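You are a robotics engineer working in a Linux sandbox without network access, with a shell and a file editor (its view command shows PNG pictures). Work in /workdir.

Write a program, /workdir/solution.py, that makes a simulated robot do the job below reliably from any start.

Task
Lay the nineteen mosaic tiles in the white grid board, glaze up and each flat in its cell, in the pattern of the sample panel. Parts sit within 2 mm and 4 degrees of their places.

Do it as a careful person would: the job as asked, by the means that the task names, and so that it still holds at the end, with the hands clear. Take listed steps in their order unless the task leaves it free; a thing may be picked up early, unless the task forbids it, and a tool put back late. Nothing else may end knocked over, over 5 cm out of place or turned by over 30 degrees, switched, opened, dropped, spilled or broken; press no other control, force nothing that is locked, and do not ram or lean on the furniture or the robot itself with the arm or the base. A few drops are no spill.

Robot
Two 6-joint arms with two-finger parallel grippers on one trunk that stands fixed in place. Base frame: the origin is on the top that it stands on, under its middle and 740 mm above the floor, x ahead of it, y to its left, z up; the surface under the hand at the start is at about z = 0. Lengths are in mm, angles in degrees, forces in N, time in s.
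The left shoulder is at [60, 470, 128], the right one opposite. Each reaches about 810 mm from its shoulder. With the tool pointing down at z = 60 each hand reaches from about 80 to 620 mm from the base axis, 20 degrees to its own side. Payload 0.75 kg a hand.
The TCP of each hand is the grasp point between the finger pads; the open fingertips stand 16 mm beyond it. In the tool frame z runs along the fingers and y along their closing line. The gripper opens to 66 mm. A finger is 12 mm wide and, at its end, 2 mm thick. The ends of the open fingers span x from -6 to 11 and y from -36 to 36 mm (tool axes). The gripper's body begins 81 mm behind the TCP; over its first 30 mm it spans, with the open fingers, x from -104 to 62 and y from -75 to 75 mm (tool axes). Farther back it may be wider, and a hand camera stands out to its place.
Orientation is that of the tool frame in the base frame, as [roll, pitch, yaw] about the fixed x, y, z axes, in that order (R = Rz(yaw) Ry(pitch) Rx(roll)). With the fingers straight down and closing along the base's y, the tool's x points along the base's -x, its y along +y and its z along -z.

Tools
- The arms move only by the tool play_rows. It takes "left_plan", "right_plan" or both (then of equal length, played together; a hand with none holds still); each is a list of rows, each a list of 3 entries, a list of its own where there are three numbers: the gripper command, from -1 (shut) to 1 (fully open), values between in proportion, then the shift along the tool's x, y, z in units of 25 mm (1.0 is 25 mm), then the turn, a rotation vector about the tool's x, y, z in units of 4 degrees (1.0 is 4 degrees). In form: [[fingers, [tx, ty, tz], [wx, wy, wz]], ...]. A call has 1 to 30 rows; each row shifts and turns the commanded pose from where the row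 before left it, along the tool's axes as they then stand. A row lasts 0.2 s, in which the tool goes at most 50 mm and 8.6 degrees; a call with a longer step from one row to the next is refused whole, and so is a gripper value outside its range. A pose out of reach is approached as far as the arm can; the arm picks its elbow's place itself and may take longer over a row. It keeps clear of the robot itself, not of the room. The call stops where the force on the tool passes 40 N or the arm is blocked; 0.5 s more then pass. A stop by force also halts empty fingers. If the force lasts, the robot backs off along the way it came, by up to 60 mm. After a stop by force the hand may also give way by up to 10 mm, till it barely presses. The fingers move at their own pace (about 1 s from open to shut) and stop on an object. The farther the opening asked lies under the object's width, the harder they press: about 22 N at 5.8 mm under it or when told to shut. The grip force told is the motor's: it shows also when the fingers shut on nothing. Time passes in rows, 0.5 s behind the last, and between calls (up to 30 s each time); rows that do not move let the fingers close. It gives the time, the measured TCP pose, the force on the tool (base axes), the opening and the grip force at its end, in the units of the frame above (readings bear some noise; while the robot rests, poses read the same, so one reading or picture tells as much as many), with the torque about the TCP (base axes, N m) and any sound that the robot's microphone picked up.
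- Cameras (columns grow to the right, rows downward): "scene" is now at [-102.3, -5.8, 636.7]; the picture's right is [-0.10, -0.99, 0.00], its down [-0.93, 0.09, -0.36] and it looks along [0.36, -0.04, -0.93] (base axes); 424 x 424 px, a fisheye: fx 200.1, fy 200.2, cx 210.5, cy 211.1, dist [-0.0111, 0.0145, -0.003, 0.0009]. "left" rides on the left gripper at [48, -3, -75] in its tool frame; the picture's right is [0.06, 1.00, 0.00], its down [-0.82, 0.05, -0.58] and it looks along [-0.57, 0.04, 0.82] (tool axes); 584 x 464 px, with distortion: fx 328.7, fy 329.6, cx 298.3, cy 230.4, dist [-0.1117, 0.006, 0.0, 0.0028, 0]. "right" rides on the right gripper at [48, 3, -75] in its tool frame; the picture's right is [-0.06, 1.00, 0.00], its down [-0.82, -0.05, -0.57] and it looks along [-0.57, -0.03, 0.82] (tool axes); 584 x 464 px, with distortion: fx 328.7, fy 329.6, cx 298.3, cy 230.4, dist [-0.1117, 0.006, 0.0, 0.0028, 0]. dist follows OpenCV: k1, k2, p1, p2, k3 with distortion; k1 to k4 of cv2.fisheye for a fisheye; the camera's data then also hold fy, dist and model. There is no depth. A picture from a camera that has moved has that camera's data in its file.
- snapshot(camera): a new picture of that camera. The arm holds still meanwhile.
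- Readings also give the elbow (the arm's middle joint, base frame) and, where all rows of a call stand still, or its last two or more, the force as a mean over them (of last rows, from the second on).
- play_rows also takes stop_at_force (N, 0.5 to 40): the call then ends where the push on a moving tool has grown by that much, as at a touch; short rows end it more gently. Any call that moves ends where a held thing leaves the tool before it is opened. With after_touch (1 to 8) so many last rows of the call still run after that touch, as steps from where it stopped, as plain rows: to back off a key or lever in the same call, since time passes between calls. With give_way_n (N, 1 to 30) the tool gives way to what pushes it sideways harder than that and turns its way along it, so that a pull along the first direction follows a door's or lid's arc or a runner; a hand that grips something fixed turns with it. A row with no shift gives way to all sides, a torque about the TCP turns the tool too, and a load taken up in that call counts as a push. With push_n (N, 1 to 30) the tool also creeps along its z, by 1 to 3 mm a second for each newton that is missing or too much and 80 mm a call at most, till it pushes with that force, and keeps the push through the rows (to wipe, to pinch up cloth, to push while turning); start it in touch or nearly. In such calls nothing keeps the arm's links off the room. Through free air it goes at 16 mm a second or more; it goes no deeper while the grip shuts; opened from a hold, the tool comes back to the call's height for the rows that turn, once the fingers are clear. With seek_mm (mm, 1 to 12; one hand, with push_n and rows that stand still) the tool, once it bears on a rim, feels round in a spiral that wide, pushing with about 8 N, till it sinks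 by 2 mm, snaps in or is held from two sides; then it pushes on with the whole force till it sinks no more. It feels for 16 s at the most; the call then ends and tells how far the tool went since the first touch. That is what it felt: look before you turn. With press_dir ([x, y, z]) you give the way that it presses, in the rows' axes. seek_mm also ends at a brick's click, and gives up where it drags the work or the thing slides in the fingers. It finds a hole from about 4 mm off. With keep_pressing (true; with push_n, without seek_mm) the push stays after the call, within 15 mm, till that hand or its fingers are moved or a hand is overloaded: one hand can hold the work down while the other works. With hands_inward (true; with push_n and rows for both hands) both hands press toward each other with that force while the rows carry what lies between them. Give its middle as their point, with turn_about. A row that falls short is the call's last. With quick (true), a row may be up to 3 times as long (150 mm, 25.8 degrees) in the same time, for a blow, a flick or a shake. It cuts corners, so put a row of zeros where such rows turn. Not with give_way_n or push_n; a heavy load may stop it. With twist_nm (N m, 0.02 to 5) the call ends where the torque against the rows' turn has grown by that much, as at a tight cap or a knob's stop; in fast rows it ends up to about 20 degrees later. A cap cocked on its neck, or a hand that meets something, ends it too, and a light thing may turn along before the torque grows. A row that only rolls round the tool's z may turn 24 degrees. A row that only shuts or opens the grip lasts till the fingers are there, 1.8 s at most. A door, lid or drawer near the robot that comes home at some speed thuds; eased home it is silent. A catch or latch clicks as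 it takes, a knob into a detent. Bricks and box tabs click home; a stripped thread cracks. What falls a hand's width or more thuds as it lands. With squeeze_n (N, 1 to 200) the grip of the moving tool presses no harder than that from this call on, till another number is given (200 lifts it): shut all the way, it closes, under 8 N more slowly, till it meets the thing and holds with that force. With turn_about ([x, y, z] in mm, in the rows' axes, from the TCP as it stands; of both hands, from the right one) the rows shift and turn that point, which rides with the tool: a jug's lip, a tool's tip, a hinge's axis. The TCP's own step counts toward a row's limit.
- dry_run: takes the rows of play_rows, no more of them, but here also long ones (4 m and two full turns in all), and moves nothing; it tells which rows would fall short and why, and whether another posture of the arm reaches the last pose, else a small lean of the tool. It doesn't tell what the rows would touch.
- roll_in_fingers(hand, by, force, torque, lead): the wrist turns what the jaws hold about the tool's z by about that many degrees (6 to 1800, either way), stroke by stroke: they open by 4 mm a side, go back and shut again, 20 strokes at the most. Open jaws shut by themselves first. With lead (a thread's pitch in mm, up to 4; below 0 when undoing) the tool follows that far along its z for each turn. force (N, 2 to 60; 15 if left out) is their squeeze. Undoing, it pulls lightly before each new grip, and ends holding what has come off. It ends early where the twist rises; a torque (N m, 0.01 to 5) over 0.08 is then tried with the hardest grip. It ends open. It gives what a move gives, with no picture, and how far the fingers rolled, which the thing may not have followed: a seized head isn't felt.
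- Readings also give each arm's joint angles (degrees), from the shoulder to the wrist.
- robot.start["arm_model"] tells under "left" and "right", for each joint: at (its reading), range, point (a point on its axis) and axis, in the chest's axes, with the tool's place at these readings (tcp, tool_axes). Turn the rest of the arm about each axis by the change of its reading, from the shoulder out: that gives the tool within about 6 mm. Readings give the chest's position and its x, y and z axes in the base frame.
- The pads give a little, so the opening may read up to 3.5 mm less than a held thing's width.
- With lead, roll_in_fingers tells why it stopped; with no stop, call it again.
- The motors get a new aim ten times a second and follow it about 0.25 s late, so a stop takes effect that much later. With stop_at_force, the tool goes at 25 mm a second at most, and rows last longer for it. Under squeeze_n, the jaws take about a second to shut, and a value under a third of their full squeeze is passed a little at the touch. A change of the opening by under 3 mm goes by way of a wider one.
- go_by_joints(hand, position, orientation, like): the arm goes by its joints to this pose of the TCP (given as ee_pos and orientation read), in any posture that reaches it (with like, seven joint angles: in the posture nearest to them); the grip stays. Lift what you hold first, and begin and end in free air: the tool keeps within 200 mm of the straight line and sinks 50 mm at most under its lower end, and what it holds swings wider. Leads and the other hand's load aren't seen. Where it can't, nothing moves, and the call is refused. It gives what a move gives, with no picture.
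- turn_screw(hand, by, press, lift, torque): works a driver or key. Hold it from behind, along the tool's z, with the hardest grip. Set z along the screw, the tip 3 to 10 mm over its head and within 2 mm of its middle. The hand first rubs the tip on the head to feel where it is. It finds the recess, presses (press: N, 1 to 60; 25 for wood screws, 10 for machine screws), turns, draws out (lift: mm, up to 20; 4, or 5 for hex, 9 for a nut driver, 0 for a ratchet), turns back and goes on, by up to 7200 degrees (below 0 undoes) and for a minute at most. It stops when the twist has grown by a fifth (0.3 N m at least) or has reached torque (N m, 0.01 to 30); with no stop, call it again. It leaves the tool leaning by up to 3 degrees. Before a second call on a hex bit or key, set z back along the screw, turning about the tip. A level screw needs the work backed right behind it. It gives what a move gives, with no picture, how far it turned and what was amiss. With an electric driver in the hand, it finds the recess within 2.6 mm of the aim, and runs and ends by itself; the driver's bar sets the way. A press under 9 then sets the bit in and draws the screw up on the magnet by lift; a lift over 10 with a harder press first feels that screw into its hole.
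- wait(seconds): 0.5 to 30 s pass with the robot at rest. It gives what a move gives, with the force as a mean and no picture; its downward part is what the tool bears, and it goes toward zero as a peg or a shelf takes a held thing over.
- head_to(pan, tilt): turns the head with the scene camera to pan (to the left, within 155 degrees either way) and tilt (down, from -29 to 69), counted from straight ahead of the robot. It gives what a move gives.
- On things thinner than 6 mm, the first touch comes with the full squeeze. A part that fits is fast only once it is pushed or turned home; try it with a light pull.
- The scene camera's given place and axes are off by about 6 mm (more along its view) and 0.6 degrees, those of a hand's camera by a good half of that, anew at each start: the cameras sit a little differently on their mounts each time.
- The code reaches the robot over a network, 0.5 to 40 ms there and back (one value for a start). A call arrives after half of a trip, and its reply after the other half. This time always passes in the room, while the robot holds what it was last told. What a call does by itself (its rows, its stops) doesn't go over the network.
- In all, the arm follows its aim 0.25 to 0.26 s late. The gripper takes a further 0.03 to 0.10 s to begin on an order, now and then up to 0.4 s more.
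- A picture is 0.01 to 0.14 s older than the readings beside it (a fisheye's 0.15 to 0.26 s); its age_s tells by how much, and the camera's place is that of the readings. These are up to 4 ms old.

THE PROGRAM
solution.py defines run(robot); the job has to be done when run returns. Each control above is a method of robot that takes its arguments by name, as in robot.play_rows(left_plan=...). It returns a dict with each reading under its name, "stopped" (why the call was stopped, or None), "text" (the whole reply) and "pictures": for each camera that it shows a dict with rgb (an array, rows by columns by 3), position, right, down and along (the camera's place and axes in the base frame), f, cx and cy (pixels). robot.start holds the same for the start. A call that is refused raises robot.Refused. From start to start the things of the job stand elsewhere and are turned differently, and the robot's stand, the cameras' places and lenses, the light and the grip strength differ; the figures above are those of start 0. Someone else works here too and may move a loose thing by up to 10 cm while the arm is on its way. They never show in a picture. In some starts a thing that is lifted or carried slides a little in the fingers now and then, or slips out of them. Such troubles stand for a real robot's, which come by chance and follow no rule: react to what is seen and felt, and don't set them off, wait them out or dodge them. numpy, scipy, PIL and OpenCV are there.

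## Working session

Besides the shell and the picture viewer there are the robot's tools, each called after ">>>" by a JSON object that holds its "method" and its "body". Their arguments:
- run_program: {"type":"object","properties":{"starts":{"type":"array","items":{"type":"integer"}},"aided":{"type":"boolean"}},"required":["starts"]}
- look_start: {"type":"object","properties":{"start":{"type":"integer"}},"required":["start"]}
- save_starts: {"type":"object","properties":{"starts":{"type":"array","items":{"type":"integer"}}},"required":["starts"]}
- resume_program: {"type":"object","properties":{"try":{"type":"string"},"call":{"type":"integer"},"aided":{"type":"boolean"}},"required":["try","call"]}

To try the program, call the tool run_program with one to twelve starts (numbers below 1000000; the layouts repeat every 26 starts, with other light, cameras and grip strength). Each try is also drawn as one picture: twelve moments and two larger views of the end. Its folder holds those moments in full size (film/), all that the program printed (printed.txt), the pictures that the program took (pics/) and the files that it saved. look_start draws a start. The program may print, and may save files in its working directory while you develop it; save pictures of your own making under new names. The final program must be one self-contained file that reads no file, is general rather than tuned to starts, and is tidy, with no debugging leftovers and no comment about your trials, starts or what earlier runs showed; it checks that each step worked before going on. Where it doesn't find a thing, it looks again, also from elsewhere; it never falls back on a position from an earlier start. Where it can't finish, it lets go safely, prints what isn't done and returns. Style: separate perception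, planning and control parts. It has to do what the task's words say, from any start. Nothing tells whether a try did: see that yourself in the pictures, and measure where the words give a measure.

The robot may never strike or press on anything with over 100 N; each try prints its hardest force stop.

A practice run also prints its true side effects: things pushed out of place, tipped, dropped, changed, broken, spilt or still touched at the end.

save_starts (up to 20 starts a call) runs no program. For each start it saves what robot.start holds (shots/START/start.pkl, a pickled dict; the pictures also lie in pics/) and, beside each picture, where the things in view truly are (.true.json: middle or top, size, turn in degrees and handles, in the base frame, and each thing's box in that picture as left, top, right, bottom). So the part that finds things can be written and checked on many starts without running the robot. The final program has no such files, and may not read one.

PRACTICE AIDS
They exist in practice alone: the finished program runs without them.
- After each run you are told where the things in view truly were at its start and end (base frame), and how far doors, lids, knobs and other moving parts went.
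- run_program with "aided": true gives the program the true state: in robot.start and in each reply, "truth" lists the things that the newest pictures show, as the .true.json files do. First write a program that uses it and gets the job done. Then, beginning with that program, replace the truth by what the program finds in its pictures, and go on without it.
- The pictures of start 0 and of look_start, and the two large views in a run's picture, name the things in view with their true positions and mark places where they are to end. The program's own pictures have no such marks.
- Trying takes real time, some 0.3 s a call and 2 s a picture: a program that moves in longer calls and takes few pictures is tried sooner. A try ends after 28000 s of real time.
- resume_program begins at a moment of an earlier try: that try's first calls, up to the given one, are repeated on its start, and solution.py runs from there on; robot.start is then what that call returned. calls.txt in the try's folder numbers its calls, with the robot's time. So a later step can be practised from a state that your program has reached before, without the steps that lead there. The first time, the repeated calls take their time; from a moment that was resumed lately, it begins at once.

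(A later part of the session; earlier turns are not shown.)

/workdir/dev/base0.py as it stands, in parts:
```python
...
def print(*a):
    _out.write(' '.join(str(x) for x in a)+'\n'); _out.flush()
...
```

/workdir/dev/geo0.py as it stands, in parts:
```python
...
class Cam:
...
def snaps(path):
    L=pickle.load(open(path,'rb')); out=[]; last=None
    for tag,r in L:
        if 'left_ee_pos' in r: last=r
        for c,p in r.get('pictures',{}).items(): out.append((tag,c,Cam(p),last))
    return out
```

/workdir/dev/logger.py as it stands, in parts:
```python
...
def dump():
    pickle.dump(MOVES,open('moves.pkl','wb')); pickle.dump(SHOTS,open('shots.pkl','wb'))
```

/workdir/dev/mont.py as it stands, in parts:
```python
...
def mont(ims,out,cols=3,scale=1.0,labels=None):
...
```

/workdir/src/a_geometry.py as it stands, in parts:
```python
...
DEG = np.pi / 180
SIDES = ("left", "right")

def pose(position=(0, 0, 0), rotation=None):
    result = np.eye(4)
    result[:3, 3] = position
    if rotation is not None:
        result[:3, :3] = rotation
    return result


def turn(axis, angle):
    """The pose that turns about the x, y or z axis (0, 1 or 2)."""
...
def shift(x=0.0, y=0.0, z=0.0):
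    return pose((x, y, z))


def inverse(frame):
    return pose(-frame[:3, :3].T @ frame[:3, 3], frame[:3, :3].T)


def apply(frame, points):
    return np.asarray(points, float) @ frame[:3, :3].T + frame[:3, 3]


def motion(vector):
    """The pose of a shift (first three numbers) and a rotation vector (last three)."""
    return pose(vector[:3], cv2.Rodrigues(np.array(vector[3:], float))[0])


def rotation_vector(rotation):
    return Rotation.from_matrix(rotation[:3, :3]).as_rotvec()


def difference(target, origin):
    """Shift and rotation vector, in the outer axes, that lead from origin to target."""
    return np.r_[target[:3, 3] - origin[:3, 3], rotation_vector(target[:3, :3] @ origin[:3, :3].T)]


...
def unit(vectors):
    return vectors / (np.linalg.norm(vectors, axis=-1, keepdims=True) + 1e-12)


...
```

View /workdir/v/a.png

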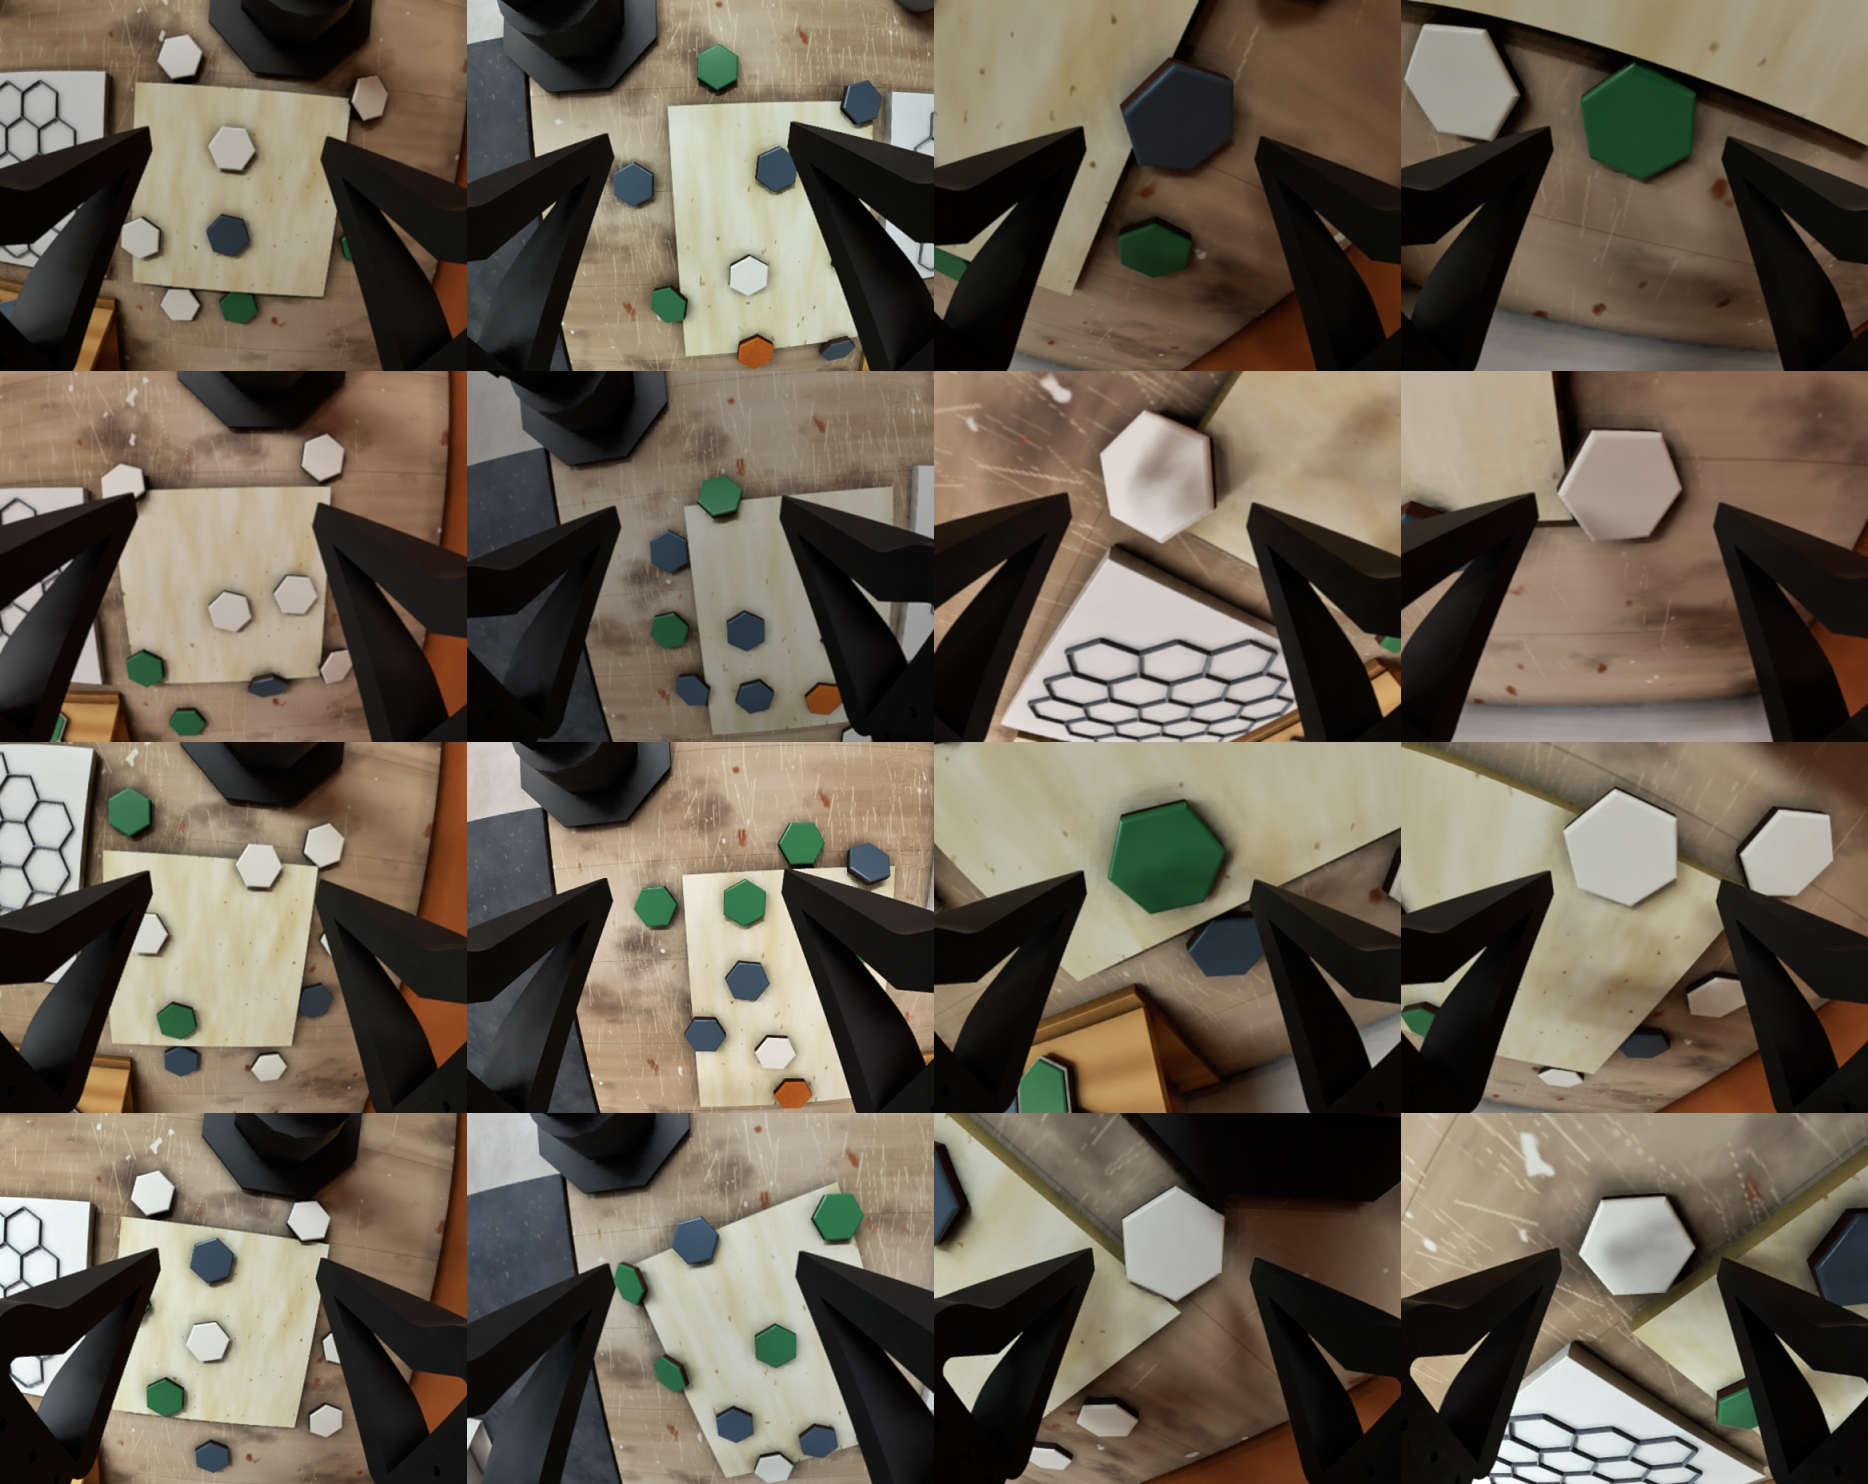

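```bash
cd /workdir; cat > dev/t7.py <<'EOF'
import sys; sys.path.insert(0,'dev')
from geo0 import *; from mont import mont
exec(open('src/a_geometry.py').read())
np.set_printoptions(suppress=True,linewidth=200,precision=2)
def tool(r,h): return pose(r[h+'_ee_pos'],Rotation.from_euler('xyz',r[h+'_orientation'],degrees=True).as_matrix())
for s in (0,1,5,9):
  st=pickle.load(open(f'shots/{s}/start.pkl','rb'))
  for h in SIDES:
    c=Cam(st['pictures'][h]); C=inverse(tool(st,h))@pose(c.p,c.R); print(s,h,C[:3,3],C[:3,0],C[:3,2],c.K,c.d)
S=snaps('runs/004_start0/log.pkl')
L=[x for x in S if x[1]=='left']
ims=[]
for i in (4,8,9):
    im=L[i][2].rgb[...,::-1]; im=(255*(im/255.)**.5).astype(np.uint8)
    ims.append(cv2.resize(im[140:260,120:460],None,fx=4,fy=4,interpolation=cv2.INTER_CUBIC))
mont(ims,'v/a.png',1,1)
EOF
python3 dev/t7.py
```

```text
0 left [ 47.44  -3.68 -74.14] [ 0.06  1.   -0.  ] [-0.57  0.04  0.82] [328.7 329.6 298.3 230.4] [-0.11  0.01  0.    0.    0.  ]
0 right [ 47.99   3.21 -74.57] [-0.06  1.   -0.  ] [-0.57 -0.03  0.82] [328.7 329.6 298.3 230.4] [-0.11  0.01  0.    0.    0.  ]
1 left [ 48.83  -3.36 -74.4 ] [ 0.06  1.   -0.  ] [-0.57  0.04  0.82] [328.7 329.6 298.3 230.4] [-0.11  0.01  0.    0.    0.  ]
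1 right [ 47.72   2.66 -74.59] [-0.06  1.   -0.  ] [-0.57 -0.03  0.82] [328.7 329.6 298.3 230.4] [-0.11  0.01  0.    0.    0.  ]
5 left [ 47.25  -3.11 -74.59] [ 0.06  1.   -0.  ] [-0.57  0.04  0.82] [328.7 329.6 298.3 230.4] [-0.11  0.01  0.    0.    0.  ]
5 right [ 48.35   3.18 -74.38] [-0.06  1.   -0.  ] [-0.58 -0.03  0.82] [328.7 329.6 298.3 230.4] [-0.11  0.01  0.    0.    0.  ]
9 left [ 46.95  -3.29 -74.24] [ 0.06  1.   -0.  ] [-0.57  0.03  0.82] [328.7 329.6 298.3 230.4] [-0.11  0.01  0.    0.    0.  ]
9 right [ 48.25   3.21 -74.4 ] [-0.06  1.   -0.  ] [-0.57 -0.03  0.82] [328.7 329.6 298.3 230.4] [-0.11  0.01  0.    0.    0.  ]
```

View /workdir/v/a.png

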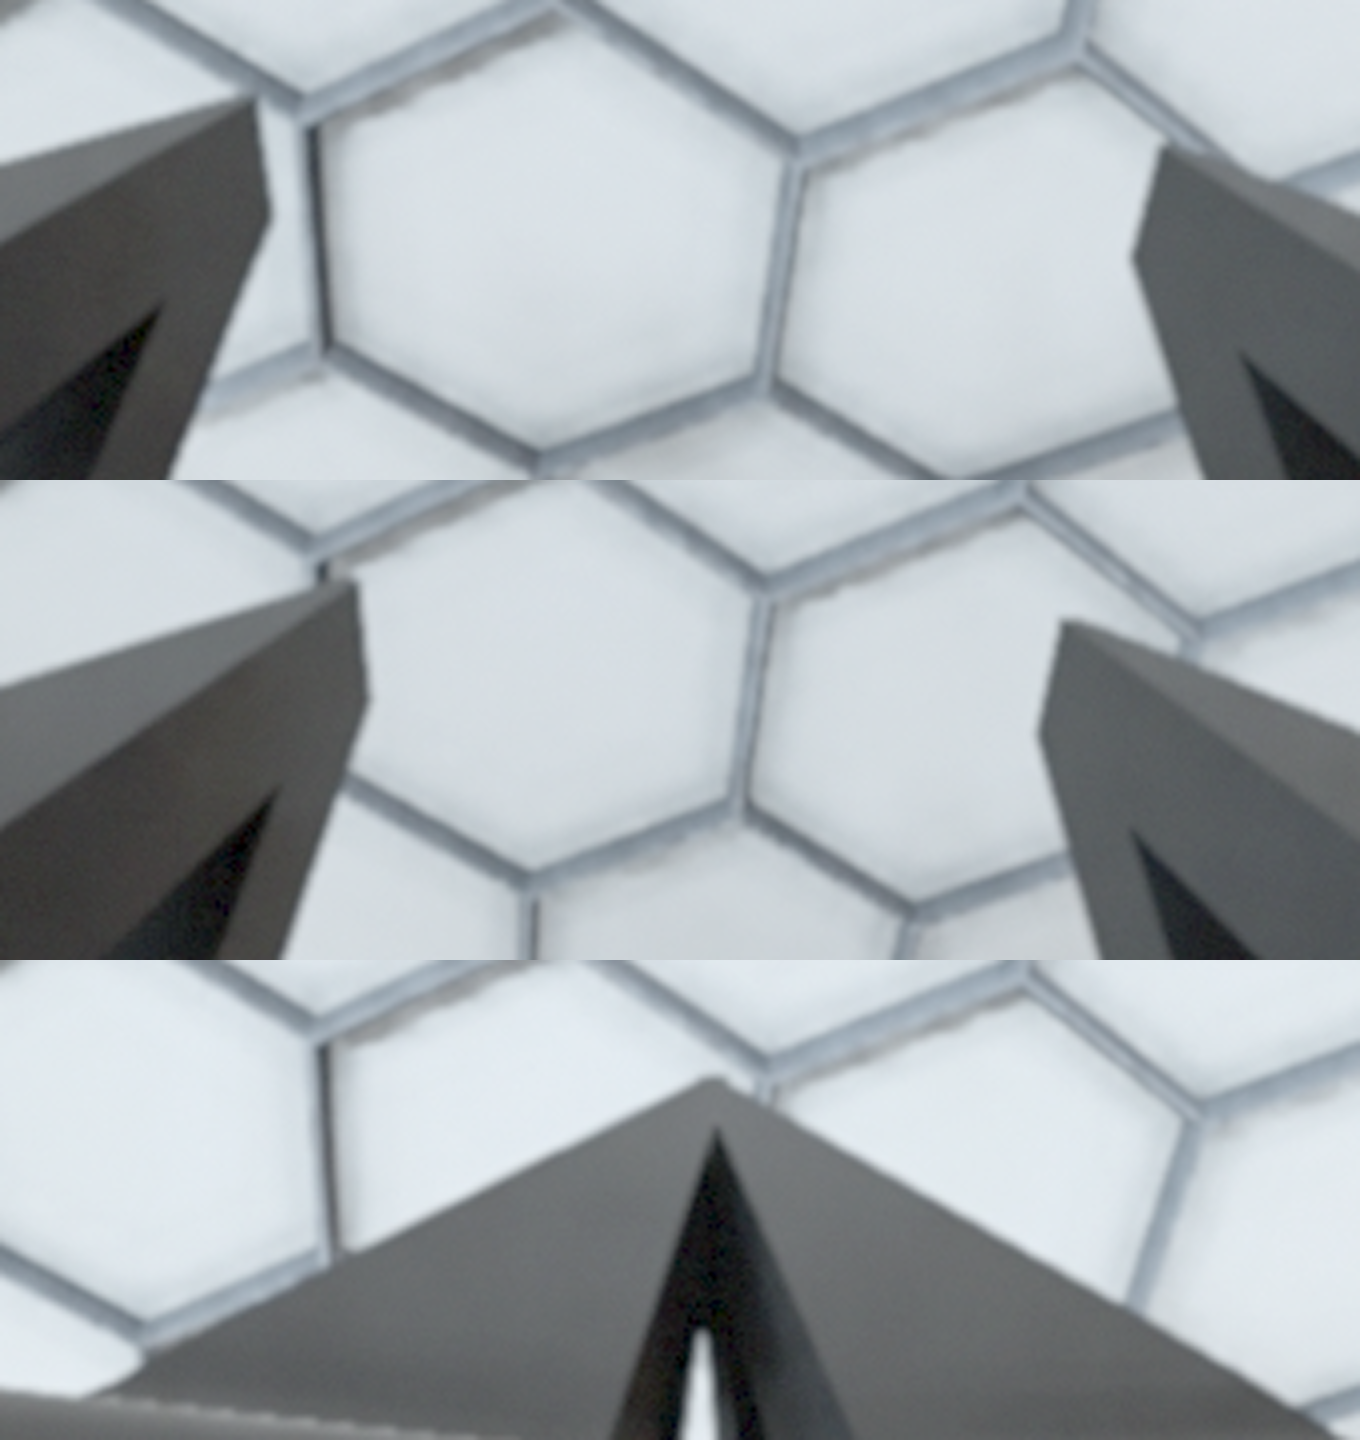

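```bash
cd /workdir; cat > src/b1_camera.py <<'EOF'


# ======================================================================
# Perception: pictures and the fitting of edge models to them
# ======================================================================

class View:
    """A picture with its lens and the pose of its camera."""

    def __init__(self, picture):
        self.rgb = np.ascontiguousarray(picture["rgb"], dtype=np.float32)
        self.smooth = cv2.GaussianBlur(self.rgb, (0, 0), 0.7)
        self.height, self.width = self.rgb.shape[:2]
        self.focal = np.array([picture["f"], picture.get("fy", picture["f"])])
        self.centre = np.array([picture["cx"], picture["cy"]])
        self.fisheye = picture.get("model") == "fisheye"
        self.distortion = np.array(picture.get("dist", np.zeros(5)), float)
        u, _, v = np.linalg.svd(np.column_stack([picture[k] for k in ("right", "down", "along")]))
        self.camera = pose(picture["position"], u @ v)
        self.hidden = np.zeros((self.height, self.width), np.uint8)

    def pixels(self, points):
        """Pixels of points that are given in the camera's own frame."""
        x, y, z = points[..., 0], points[..., 1], points[..., 2]
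        if self.fisheye:
            radius = np.hypot(x, y) + 1e-9
            angle = np.arctan2(radius, z)
            scale = angle * np.polyval(np.r_[self.distortion[::-1], 1], angle ** 2) / radius
            return np.stack([x * scale, y * scale], -1) * self.focal + self.centre
        k1, k2, p1, p2, k3 = self.distortion
        x, y = x / np.maximum(z, 1.0), y / np.maximum(z, 1.0)
        r2 = np.minimum(x * x + y * y, 2.5)
        scale = 1 + r2 * (k1 + r2 * (k2 + r2 * k3))
        bent = np.stack([x * scale + 2 * p1 * x * y + p2 * (r2 + 2 * x * x),
                         y * scale + p1 * (r2 + 2 * y * y) + 2 * p2 * x * y], -1)
        return bent * self.focal + self.centre

    def project(self, points, frame=np.eye(4)):
        return self.pixels(apply(inverse(self.camera) @ frame, points))

    def rays(self, pixels):
        """Directions, in the base frame, in which pixels look."""
        matrix = np.array([[self.focal[0], 0, self.centre[0]], [0, self.focal[1], self.centre[1]], [0, 0, 1]])
        undistort = cv2.fisheye.undistortPoints if self.fisheye else cv2.undistortPoints
        flat = undistort(np.array(pixels, float).reshape(-1, 1, 2), matrix, self.distortion)[:, 0]
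        return unit(np.c_[flat, np.ones(len(flat))]) @ self.camera[:3, :3].T

    def onto_level(self, pixels, z):
        rays, eye = self.rays(pixels), self.camera[:3, 3]
        return eye + rays * ((z - eye[2]) / np.minimum(rays[:, 2], -0.05))[:, None]

    def sample(self, pixels, image=None, border=cv2.BORDER_REPLICATE):
        image = self.smooth if image is None else image
        grid = np.clip(pixels, -9999, 9999).astype(np.float32)
        grid = grid.reshape(-1, grid.shape[-2], 2)
        values = cv2.remap(image, grid[..., 0], grid[..., 1], cv2.INTER_LINEAR, borderMode=border)
        return values.reshape(pixels.shape[:-1] + image.shape[2:])

    def sees(self, pixels, hidden=None):
        hidden = self.hidden if hidden is None else hidden
        column, row = np.round(np.clip(pixels, -9999, 9999)).astype(int).reshape(-1, 2).T
        inside = (column > 2) & (row > 2) & (column < self.width - 3) & (row < self.height - 3)
        free = hidden[np.clip(row, 0, self.height - 1), np.clip(column, 0, self.width - 1)] == 0
        return (inside & free).reshape(pixels.shape[:-1])

    def hide(self, outline, frame, margin, mask=None):
        """Marks the picture of a convex body as hidden."""
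        mask = self.hidden if mask is None else mask
        points = apply(inverse(self.camera) @ frame, outline)
        if points[:, 2].min() > 5:
            hull = cv2.convexHull(np.round(np.clip(self.pixels(points), -4000, 4000)).astype(np.int32))
            cv2.fillConvexPoly(mask, hull, 1)
            if margin:
                cv2.polylines(mask, [hull], True, 1, 2 * margin)


STEP, FALL, BAND, RISE = range(4)


@dataclass
class Edges:
    """Points on the edges of a model. Going outward the picture changes in any way (STEP), turns
    darker (FALL) or brighter (RISE), or is dark from the inner to the outer point (BAND)."""
    inner: np.ndarray
    outer: np.ndarray
    along: np.ndarray
    outward: np.ndarray
    kind: np.ndarray
    tint: np.ndarray
    label: np.ndarray
    slack: np.ndarray

    @classmethod
    def of(cls, inner, along, outward, kind, outer=None, tint=(1, 1, 1), label=0, slack=0.0):
        count = len(inner)
        rows = [np.broadcast_to(a, (count, 3)) for a in (inner, inner if outer is None else outer, along, outward)]
        return cls(*rows, np.broadcast_to(kind, count), np.broadcast_to(np.divide(tint, np.sum(tint)), (count, 3)),
                   np.broadcast_to(label, count), np.broadcast_to(slack, count))

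    @classmethod
    def join(cls, parts):
        return cls(*(np.concatenate(column) for column in zip(*(vars(p).values() for p in parts))))

    def __getitem__(self, index):
        return Edges(*(column[index] for column in vars(self).values()))

    def __len__(self):
        return len(self.inner)

    def moved(self, frame):
        rotation = frame[:3, :3].T
        return Edges(apply(frame, self.inner), apply(frame, self.outer), self.along @ rotation,
                     self.outward @ rotation, self.kind, self.tint, self.label, self.slack)


@dataclass
class Fit:
    frame: np.ndarray
    edges: Edges
    support: np.ndarray
    covariance: np.ndarray

    @property
    def score(self):
        return float(self.support.mean()) if len(self.support) else 0.0


def edge_response(view, frame, edges, reach):
    """For each edge point: its pixel, its outward normal, and how well the picture shows that
    kind of edge at each offset along the normal."""
    at = view.project(edges.inner, frame)
    tangent = unit(view.project(edges.inner + edges.along, frame) - at)
    normal = tangent[:, ::-1] * [1, -1]
    normal *= np.sign(np.sum(normal * (view.project(edges.inner + edges.outward, frame) - at), 1))[:, None]
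    band = np.clip(np.sum(normal * (view.project(edges.outer, frame) - at), 1), 0, 30)
    offsets = np.arange(-reach, reach + 0.01, 0.5)

    def slope(start):
        across = at[:, None] + normal[:, None] * (start[:, None] + np.arange(-reach - 1, reach + 1.01, 0.5))[..., None]
        colours = np.mean([view.sample(across + k * tangent[:, None]) for k in (-2, 0, 2)], 0)
        return colours[:, 4:] - colours[:, :-4], (colours[:, 4:] + colours[:, :-4]) / 2

    spread = np.where(edges.kind == BAND, np.maximum(2.6 - band, 0) / 2, 0)
    change, level = slope(-spread)
    fall = -np.sum(change * edges.tint[:, None], 2) / (np.sum(level * edges.tint[:, None], 2) + 30)
    chroma = change - level * (change.sum(2) / (level.sum(2) + 1))[..., None]
    step = np.sqrt(np.mean(change ** 2 + 3 * chroma ** 2, 2)) / (level.mean(2) + 30)
    change, level = slope(band + spread)
    rise = change.mean(2) / (level.mean(2) + 30)
    fall, rise = np.maximum(fall, 0), np.maximum(rise, 0)
    kind = edges.kind[:, None]
    dark_band = 0.7 * np.sqrt(fall * rise) + 0.25 * fall + 0.05 * rise
    strength = np.select([kind == STEP, kind == FALL, kind == BAND], [step, fall, dark_band], rise)
    return at, normal, offsets, strength


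def best_offsets(offsets, strength, width):
    """The most likely peak of each response, and how distinct it is (0 to 1)."""
    peak = np.zeros_like(strength, bool)
    peak[:, 1:-1] = (strength[:, 1:-1] >= strength[:, :-2]) & (strength[:, 1:-1] > strength[:, 2:])
    liked = peak * np.sqrt(strength) * np.exp(-0.5 * (offsets / width) ** 2)
    rows, k = np.arange(len(strength)), np.clip(liked.argmax(1), 1, len(offsets) - 2)
    before, top, after = (strength[rows, k + d] for d in (-1, 0, 1))
    fine = np.clip(0.5 * (before - after) / np.minimum(before - 2 * top + after, -1e-9), -0.5, 0.5)
    return offsets[k] + 0.5 * fine, peak[rows, k] * top ** 2 / (top ** 2 + 0.04 ** 2)


def fit_model(view, model, frame, spread, reaches, prior=None, pivot=np.eye(4)):
    """Moves a model so that its edges lie on the picture's. model(frame) gives the visible edges;
    spread holds the standard deviations of the prior pose, about the pivot in the model's frame."""
    prior = frame if prior is None else prior
    stiffness = np.diag(1 / np.square(spread))
    covariance = np.linalg.inv(stiffness)
    for reach in reaches:
        edges = model(frame)
        if len(edges) < 4:
            return Fit(frame, edges, np.zeros(len(edges)), covariance)
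        at, normal, offsets, strength = edge_response(view, frame, edges, reach)
        offset, clarity = best_offsets(offsets, strength, 0.7 * reach)
        wanted = np.sum(at * normal, 1) + offset
        local = apply(inverse(pivot), edges.inner)
        frame = frame @ pivot
        slopes = np.column_stack([np.sum((view.project(local, frame @ motion(e * h)) - at) * normal, 1) / h
                                  for e, h in zip(np.eye(6), [0.01] * 3 + [1e-4] * 3)])
        noise = np.hypot(1.0, edges.slack * np.linalg.norm(slopes[:, :3], axis=1))
        for scale in np.geomspace(max(reach / 2, 1.0), max(reach / 8, 0.8), 4):
            residual = wanted - np.sum(view.project(local, frame) * normal, 1)
            weight = clarity / (1 + (residual / (scale * noise)) ** 2) ** 1.5 / noise ** 2
            pull = inverse(frame) @ prior @ pivot
            covariance = np.linalg.inv(slopes.T @ (slopes * weight[:, None]) + stiffness)
            frame = frame @ motion(covariance @ (slopes.T @ (weight * residual)
                                                 + stiffness @ np.r_[pull[:3, 3], rotation_vector(pull)]))
        residual = wanted - np.sum(view.project(local, frame) * normal, 1)
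        frame = frame @ inverse(pivot)
    return Fit(frame, edges, clarity * np.exp(-0.5 * (residual / (1.2 * noise)) ** 2), covariance)
EOF
cat > dev/t8.py <<'EOF'
import pickle,sys
for f in ('a_geometry','b1_camera'): exec(open(f'src/{f}.py').read())
np.set_printoptions(suppress=True,linewidth=200,precision=2)
def tool(r,h): return pose(r[h+'_ee_pos'],Rotation.from_euler('xyz',r[h+'_orientation'],degrees=True).as_matrix())
L=pickle.load(open('runs/004_start0/log.pkl','rb'))
V=[];last=None
for tag,r in L:
    if 'left_ee_pos' in r: last=r
    if tag.startswith('snap') and 'left' in r['pictures']:
        v=View(r['pictures']['left']); v.camera=inverse(tool(last,'left'))@v.camera; V.append((v,last['left_gripper_width']))
print([ (v.camera[:3,3].round(1).tolist(),w) for v,w in V])
def ony(v,uv,y):
    r=v.rays([uv])[0];e=v.camera[:3,3]; return e+r*(y-e[1])/r[1]
v,w=V[3]
for uv,s in (((184,164),-1),((187.5,193.5),-1),((410.5,176.5),1),((403,204.5),1),((120,340),-1),((470,372),1),((120,200.5),-1),((460,207),1)): print(uv,ony(v,uv,s*w/2))
v,w=V[7]
for uv,s in (((209,164.5),-1),((212,194),-1),((386,175),1),((379.5,204),1)): print(uv,ony(v,uv,s*w/2))
sys.path.insert(0,'dev'); from mont import mont
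ims=[]
for i in (3,7,8):
    im=(255*(V[i][0].rgb[...,::-1]/255)**.45).astype(np.uint8).copy()
    for x in range(0,584,50):
        for y in range(0,464,50): cv2.circle(im,(x,y),1,(0,0,255),-1)
    ims.append(im)
mont(ims,'v/a.png',3,1.1)
EOF
python3 dev/t8.py
```

```text
[([47.5, -3.5, -74.3], 65.8), ([47.4, -3.5, -74.1], 65.8), ([47.6, -3.6, -74.0], 65.8), ([47.4, -3.5, -74.0], 65.8), ([47.5, -3.5, -74.5], 65.8), ([47.3, -3.8, -74.7], 65.8), ([48.1, -3.7, -74.2], 65.8), ([47.5, -3.6, -74.3], 50.9), ([47.5, -3.7, -74.4], 0.0), ([47.4, -3.3, -74.4], 65.9), ([47.6, -3.7, -73.9], 65.9), ([47.8, -3.7, -74.6], 65.9)]
(184, 164) [  9.42 -32.9    9.53]
(187.5, 193.5) [  0.39 -32.9    9.07]
(410.5, 176.5) [ 6.63 32.9  15.25]
(403, 204.5) [-3.16 32.9  15.23]
(120, 340) [ -2.99 -32.9  -39.19]
(470, 372) [ -7.44  32.9  -40.48]
(120, 200.5) [ 18.27 -32.9  -25.97]
(460, 207) [ 14.46  32.9  -15.5 ]
(209, 164.5) [ 10.34 -25.45   7.56]
(212, 194) [  1.11 -25.45   7.85]
(386, 175) [ 6.42 25.45 15.54]
(379.5, 204) [-3.67 25.45 15.47]
```

View /workdir/v/a.png

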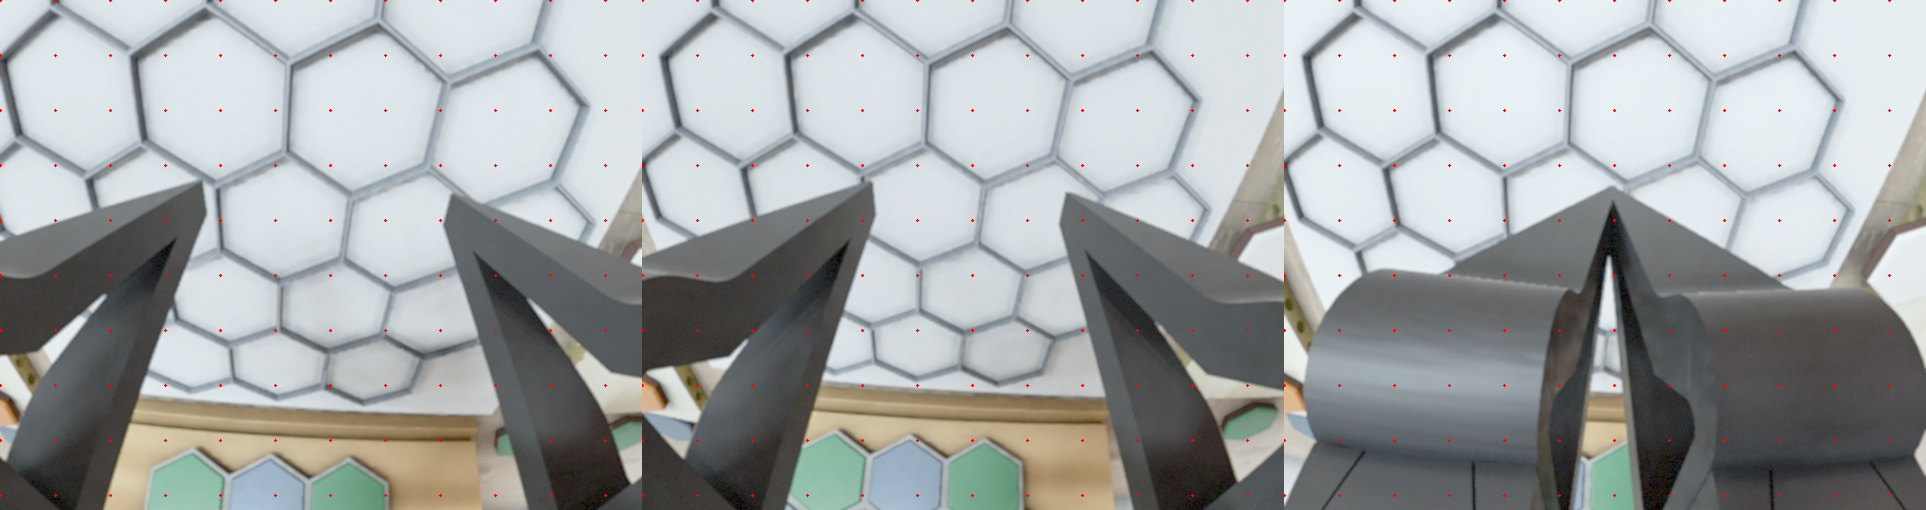

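```bash
cd /workdir; cat > dev/t9.py <<'EOF'
import pickle,sys
for f in ('a_geometry','b1_camera'): exec(open(f'src/{f}.py').read())
np.set_printoptions(suppress=True,linewidth=200,precision=2)
def tool(r,h): return pose(r[h+'_ee_pos'],Rotation.from_euler('xyz',r[h+'_orientation'],degrees=True).as_matrix())
V=[]
for s in range(26):
    st=pickle.load(open(f'shots/{s}/start.pkl','rb'))
    for h in SIDES:
        v=View(st['pictures'][h]); v.camera=inverse(tool(st,h))@v.camera; V.append([v,st[h+'_gripper_width'],len(V)])
L=pickle.load(open('runs/004_start0/log.pkl','rb'));k=0
for tag,r in L:
    if 'left_ee_pos' in r: last=r
    if tag.startswith('snap') and 'left' in r['pictures']:
        if k in (7,8): v=View(r['pictures']['left']); v.camera=V[0][0].camera; V.append([v,last['left_gripper_width'],0])
        k+=1
def model(P,w):
    parts=[]
    for s in (-1,1):
        m=np.array([1,s,1]); o=np.array([0,w/2,0])
        A=np.array([P[0],0,P[1]]);B=np.array([P[2],0,P[3]]);A2=A+[0,P[4],0]
        segs=[(A2,A2+[P[5],P[6],-20],8,[1,1,0])]
        if w>10: segs+=[(A+(B-A)*.1,B+(A-B)*.1,6,[0,-1,0]),(B,B+[P[7],P[8],-25],8,[-1,-1,0])]
        for a,b,n,out in segs:
            t=(np.arange(n)+.7)/(n+.4); parts.append(Edges.of((a+(b-a)*t[:,None]+o)*m,unit(b-a)*m,np.array(out)*m,RISE))
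    return Edges.join(parts)
P=np.array([8,12.5,-1.4,12.3,1,5,6,-2,1.]); off=np.zeros((52,3))
for it in range(4):
    obs=[]
    for v,w,i in V:
        e=model(P,w); f=fit_model(v,lambda fr:e,shift(*off[i]),[4,4,4,.002,.002,.002],(24,12,6,3) if it<2 else (6,3))
        if w>60: off[i]=f.frame[:3,3]
        at,n,o,st=edge_response(v,f.frame,e,6 if it<2 else 3); d,c=best_offsets(o,st,5); obs.append((n,(at*n).sum(1)+d,c*(1 if w>60 else 3),f.score))
    def F(x):
        P=x[:9];off=x[9:].reshape(-1,3); out=[((v.project(model(P,w).inner+off[i])*n).sum(1)-t)*c for (v,w,i),(n,t,c,_) in zip(V,obs)]
        return np.concatenate(out+[off.mean(0)*10,off.ravel()*.02])
    r=least_squares(F,np.r_[P,off.ravel()],loss='soft_l1',f_scale=.5,max_nfev=6); P=r.x[:9];off=r.x[9:].reshape(-1,3)
    print(P,np.median(abs(r.fun)),off.std(0),np.sort([o[3] for o in obs])[[0,1,2,10,25]])
print(off[::2].mean(0),off[1::2].mean(0));print(off[:12].T)
EOF
time python3 dev/t9.py
```

```text
[ 8.23 12.47 -1.68 12.27  1.09  4.77  6.13 -2.6  -0.18] 0.36911625885189125 [2.33 2.18 3.31] [0.46 0.46 0.48 0.52 0.62]
[ 8.42 12.23 -1.44 12.25  0.66  4.78  6.62 -5.04  0.64] 0.29571327064069697 [2.73 2.3  3.27] [0.6  0.75 0.75 0.82 0.86]
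[ 9.64 13.49 -0.61 13.54 -0.48  4.01  9.21 -7.99  1.95] 0.2033154053265491 [2.75 2.33 3.28] [0.84 0.84 0.85 0.9  0.94]
[ 9.41 15.08 -0.61 15.11  0.1   4.5   7.8  -8.37  2.11] 0.20324939775278206 [2.75 2.33 3.27] [0.81 0.89 0.9  0.93 0.96]
[-0.58 -0.26  0.97] [ 0.58 -0.24  1.08]
[[-1.07 -1.1   0.89  2.21  0.76  3.33 -2.28  1.21  3.48 -2.81 -2.77  3.04]
 [-1.36  1.54 -1.14 -2.37  0.07 -2.4   4.74 -2.15  0.59 -1.36 -2.76  0.54]
 [-2.88 -0.51  0.11 -2.38  1.41  1.31  1.5  -3.12  1.6   6.34  0.54  0.05]]
real	1m38.017s
user	1m28.654s
sys	0m3.300s
```

```bash
cd /workdir; cat > src/b2_models.py <<'EOF'


# ======================================================================
# Perception: the shapes of the fingers, a tile and the grid board
# ======================================================================

FINGERTIP = np.array([4.4, 0.0, 16.0])      # middle of the fingers' ends, in the tool's frame
FINGERTIP_WIDTH = 10.0
FINGER_BACK = np.array([0.225, 0.38, -1.0])  # the edges of a finger, from its end toward the hand
FINGER_PALM = np.array([-0.335, 0.085, -1.0])

TILE_RADIUS = 25.5                           # middle to flat side
TILE_THICKNESS = 10.5                        # a tile's frame lies in the middle of its glazed top
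GLAZE_DEPTH = 2.3
GLAZE_ROUNDING = 2.2
GLAZES = {"white": (1, 1, 1), "green": (0.2, 1, 0.4), "blue": (0.1, 0.5, 1), "orange": (1, 0.4, 0.1)}

PITCH = 55.2                                 # the board's frame lies on the floor of its middle cell
BOARD_HALF = np.array([150.0, 140.0])
BOARD_FLOOR = 17.5
RIB = np.array([[-1.7, 0.0], [-0.5, 3.6], [0.5, 3.6], [1.7, 0.0]])

FLATS = np.array([[np.cos(a), np.sin(a), 0] for a in np.arange(6) * 60 * DEG])
UP = np.array([0.0, 0.0, 1.0])
CELLS = np.array([a * FLATS[0] + b * FLATS[1] for a in range(-2, 3) for b in range(-2, 3) if abs(a + b) <= 2]) * PITCH
NEIGHBOURS = [[next((j for j, other in enumerate(CELLS) if np.linalg.norm(cell + PITCH * flat - other) < 1), None)
               for flat in FLATS] for cell in CELLS]


def hexagon(radius, z=0.0):
    return (FLATS + np.roll(FLATS, 1, 0)) * radius * 2 / 3 + z * UP


TILE_BODY = np.r_[hexagon(TILE_RADIUS), hexagon(TILE_RADIUS, -TILE_THICKNESS)]


def seat(cell):
    """Pose, in the board's frame, of a tile that lies in a cell."""
    return pose(CELLS[cell] + TILE_THICKNESS * UP)


def finger_corners(width, sign):
    half = FINGERTIP_WIDTH / 2
    return FINGERTIP + [half, sign * width / 2, 0], FINGERTIP + [-half, sign * width / 2, 0]


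def finger_edges(width):
    parts, steps = [], (np.arange(8)[:, None] + 0.7) / 8.4
    for sign in (-1, 1):
        mirror = np.array([1, sign, 1])
        front, rear = finger_corners(width, sign)
        for start, run, outward in ((front + [0, 0.2 * sign, 0], 20 * FINGER_BACK, (1, 1, 0)),
                                    (front - [1, 0, 0], rear - front + [2, 0, 0], (0, -1, 0)),
                                    (rear, 25 * FINGER_PALM, (-1, -1, 0))):
            parts.append(Edges.of(start + steps * run * mirror, unit(run * mirror), mirror * outward, RISE))
    return Edges.join(parts)


def finger_outline(width, sign):
    mirror = np.array([1, sign, 1])
    front, rear = finger_corners(width, sign)
    back = np.array([0, 20, 40, 60, 80])[:, None]
    return np.r_[front + back * FINGER_BACK * mirror, rear + back * FINGER_PALM * mirror,
                 [rear + [-20, sign * 45, -75]]]


def tile_edges(eye, colour, count=7, free_sides=True, slack=0.0):
    """The outline of a tile's glaze as seen from a point in the tile's frame."""
    side = np.repeat(np.arange(6), count)
    normal = FLATS[side]
    along = np.cross(UP, normal)
    place = np.tile(np.linspace(-11, 11, count), 6)[:, None] * along
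    beyond = normal @ eye - TILE_RADIUS
    slant = np.arctan2(np.maximum(-beyond, 0), eye[2] + GLAZE_DEPTH)[:, None]
    inner = place + normal * (TILE_RADIUS - GLAZE_ROUNDING * (1 - np.cos(slant))) + UP * (GLAZE_ROUNDING * np.sin(slant) - GLAZE_DEPTH)
    foot = place + normal * TILE_RADIUS - UP * TILE_THICKNESS
    kind = np.where(beyond > 0.06 * eye[2], BAND if free_sides else FALL, STEP)
    return Edges.of(inner, along, normal, kind, foot, GLAZES[colour], side, slack)


def rib_edges(eye, taken):
    """The ribs that have no tile beside them, as dark bands seen from a point in the board's frame."""
    ribs = np.array([(i, k) for i in range(len(CELLS)) for k, j in enumerate(NEIGHBOURS[i])
                     if (j is None or j > i) and i not in taken and j not in taken], int).reshape(-1, 2)
    cell, side = np.repeat(ribs, 4, 0).T
    normal = FLATS[side]
    along = np.cross(UP, normal)
    middle = CELLS[cell] + normal * PITCH / 2 + along * np.tile([-9, -3, 3, 9], len(ribs))[:, None]
    bearing = (RIB[:, 0] - np.sum((eye - middle) * normal, 1)[:, None]) / (eye[2] - RIB[:, 1])
    first, last = RIB[bearing.argmin(1)], RIB[bearing.argmax(1)]
    return Edges.of(middle + normal * first[:, :1] + UP * first[:, 1:], along, normal, BAND,
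                    middle + normal * last[:, :1] + UP * last[:, 1:], label=-1)


def rim_edges():
    parts = []
    for axis, sign in itertools.product((0, 1), (-1, 1)):
        outward, along = sign * np.eye(3)[axis], np.eye(3)[1 - axis]
        points = outward * (BOARD_HALF[axis] - 0.4) + np.linspace(-130, 130, 18)[:, None] * along
        parts.append(Edges.of(points, along, outward, STEP, label=-2, slack=0.8))
    return Edges.join(parts)


def board_edges(view, frame, laid, doubtful=()):
    """The visible edges of the board with its tiles (laid maps cells to colours)."""
    eye = apply(inverse(frame), view.camera[:3, 3])
    covered = view.hidden.copy()
    for cell in [*laid, *doubtful]:
        view.hide(TILE_BODY, frame @ seat(cell), 3, covered)
    low = Edges.join([rib_edges(eye, {*laid, *doubtful}), rim_edges()])
    parts = [low[view.sees(view.project(low.inner, frame), covered) & view.sees(view.project(low.outer, frame), covered)]]
    for cell, colour in laid.items():
        rim = tile_edges(eye - seat(cell)[:3, 3], colour, 4, False, 0.35).moved(seat(cell))
        rim.label = np.full(len(rim), cell)
        parts.append(rim[view.sees(view.project(rim.inner, frame))])
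    edges = Edges.join(parts)
    return edges[apply(inverse(view.camera) @ frame, edges.inner)[:, 2] > 30]


def fit_board(view, frame, laid, spread, reaches, doubtful=(), pivot=np.eye(4), prior=None):
    return fit_model(view, lambda f: board_edges(view, f, laid, doubtful), frame, spread, reaches, prior, pivot)


def fit_tile(view, frame, colour, spread, reaches, prior=None, free_sides=True):
    def model(f):
        edges = tile_edges(apply(inverse(f), view.camera[:3, 3]), colour, free_sides=free_sides)
        return edges[view.sees(view.project(edges.inner, f))]
    return fit_model(view, model, frame, spread, reaches, prior)


def fit_fingers(view, tool, width, spread=5.0):
    """Where the tool truly is in a hand camera's picture; the cameras sit loosely on their mounts."""
    edges = finger_edges(width)
    starts = [tool @ shift(0, y, z) for y, z in ((0, 0), (-4, 0), (4, 0), (0, -6), (0, 6))]
    fits = [fit_model(view, lambda f: edges, start, [spread] * 3 + [0.002] * 3, (20, 10, 5, 3), tool) for start in starts]
    return max(fits, key=lambda fit: fit.score)


def hide_fingers(view, tool, width, margin=5):
    for sign in (-1, 1):
        view.hide(finger_outline(width, sign), tool, margin)
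EOF
cat > dev/lib.py <<'EOF'
import pickle,sys,glob,os,time
sys.path.insert(0,'dev'); from mont import mont
for f in sorted(glob.glob('src/[abc]*.py')): exec(compile(open(f).read(),f,'exec'))
np.set_printoptions(suppress=True,linewidth=200,precision=2)
def toolof(r,h): return pose(r[h+'_ee_pos'],Rotation.from_euler('xyz',r[h+'_orientation'],degrees=True).as_matrix())
def draw(view,fits,scale=1,gamma=.75,crop=None,mask=True):
    im=(255*(view.rgb[...,::-1]/255)**gamma).astype(np.uint8)
    im=cv2.resize(im,None,fx=scale,fy=scale,interpolation=cv2.INTER_CUBIC)
    if mask:
        cs,_=cv2.findContours(cv2.resize(view.hidden,None,fx=scale,fy=scale,interpolation=0),cv2.RETR_LIST,cv2.CHAIN_APPROX_NONE); cv2.drawContours(im,cs,-1,(255,0,255),1)
    for f in fits:
        if f is None or not len(f.edges): continue
        for p,s in zip(view.project(f.edges.inner,f.frame),f.support):
            cv2.circle(im,tuple(np.round(((p+.5)*scale-.5)*16).astype(int).tolist()),20,(0,int(255*s),int(255*(1-s))) ,-1,cv2.LINE_AA,4)
    if crop is not None: im=im[int(crop[1]*scale):int(crop[3]*scale),int(crop[0]*scale):int(crop[2]*scale)]
    return im
EOF
cat > dev/t10.py <<'EOF'
exec(open('dev/lib.py').read())
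ims=[];OUT={}
for s in (1,14,20,25):
    S=pickle.load(open(f'runs/007_start{s}/shots.pkl','rb')); st=pickle.load(open(f'shots/{s}/start.pkl','rb'))
    b=[t for t in S[-1]['truth'] if t['name']=='grid board'][0]; B=shift(*b['centre'][:2],BOARD_FLOOR)@turn(2,b['yaw']*DEG)
    for h in SIDES:
        Cn=inverse(toolof(st,h))@View(st['pictures'][h]).camera; offs=[]
        for x in S:
            if x.get('cam')!=h: continue
            v=View(x['pic']); T=v.camera@inverse(Cn)
            if x['tag']in('board','survey'):
                f=fit_fingers(v,T,x['width']); offs.append(np.r_[(inverse(T)@f.frame)[:3,3],f.score])
        offs=np.array(offs); o=np.median(offs[:,:3],0); print(s,h,o,offs[:,:3].std(0),offs[:,3].min().round(2))
        OUT[s,h]=dict(Cn=Cn,off=o,B=B,obs=[])
        for x in S:
            if x.get('cam')!=h or x['tag']!='board': continue
            v=View(x['pic']); T=v.camera@inverse(Cn); hide_fingers(v,T@shift(*o),x['width'])
            t=time.time()
            fs=[fit_board(v,B@shift(dx,dy),{},[15,15,10,.06,.06,.06],(24,16,8,4,3),prior=B) for dx,dy in ((0,0),(12,0),(-12,0),(0,12),(0,-12))]
            f=max(fs,key=lambda f:f.support.sum())
            true=B@inverse(f.frame)@v.camera; d=difference(true,v.camera)
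            print('   ',len(f.edges),round(f.score,2),d[:3],d[3:]/DEG,round(time.time()-t,2)) if s==1 else None
            OUT[s,h]['obs'].append((T,true,f.score,len(f.edges)))
            if len(OUT[s,h]['obs'])==2: ims.append(draw(v,[f,fit_fingers(v,T,x['width'])]))
pickle.dump(OUT,open('dev/cal.pkl','wb'))
mont(ims[:6],'v/a.png',3,1)
EOF
python3 dev/t10.py
```

```text
1 left [ 0.89 -1.1  -0.93] [0.02 0.03 0.05] 0.95
    201 0.89 [2.12 2.8  2.12] [-0.65  1.39  1.77] 0.31
    124 0.9 [ 3.48  5.04 -1.19] [-0.43  2.14  1.86] 0.25
    205 0.93 [ 4.29  5.96 -2.71] [-0.55  2.1   2.03] 0.32
    114 0.89 [1.56 3.   2.5 ] [-1.29  1.16  2.13] 0.26
    227 0.92 [3.92 3.31 4.14] [-0.57  1.52  1.31] 0.38
    217 0.92 [3.45 3.5  0.84] [0.05 1.39 2.39] 0.39
    201 0.94 [ 3.33  4.8  -0.72] [-0.86  1.66  1.57] 0.3
1 right [ 2.24 -2.38 -3.28] [0.03 0.02 0.1 ] 0.91
    117 0.92 [ 3.79 -5.98  0.58] [1.25 1.43 0.26] 0.18
    150 0.9 [ 5.88 -2.27  2.03] [0.88 2.81 1.16] 0.26
    247 0.96 [ 2.91 -0.38  1.65] [0.58 2.33 0.08] 0.23
    186 0.94 [ 5.18 -4.48  1.46] [1.57 2.96 1.36] 0.26
    264 0.92 [ 4.37 -0.97  1.44] [0.59 3.04 0.94] 0.35
    226 0.95 [ 2.14 -0.05  1.21] [1.02 2.53 0.29] 0.31
    242 0.95 [ 4.51 -1.08  1.55] [0.4  2.65 0.2 ] 0.39
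14 left [ 2.41 -6.06 -3.84] [0.02 0.03 0.05] 0.93
14 right [-1.85 -3.08  5.1 ] [0.08 0.04 0.3 ] 0.77
20 left [-2.56 -0.63  2.71] [0.03 0.04 0.07] 0.86
20 right [ 0.17 -4.2  -0.72] [0.03 0.02 0.09] 0.89
25 left [-6.72 -0.6   5.51] [0.03 0.04 0.08] 0.88
25 right [-0.73 -0.24 -9.26] [0.11 0.03 0.16] 0.8
```

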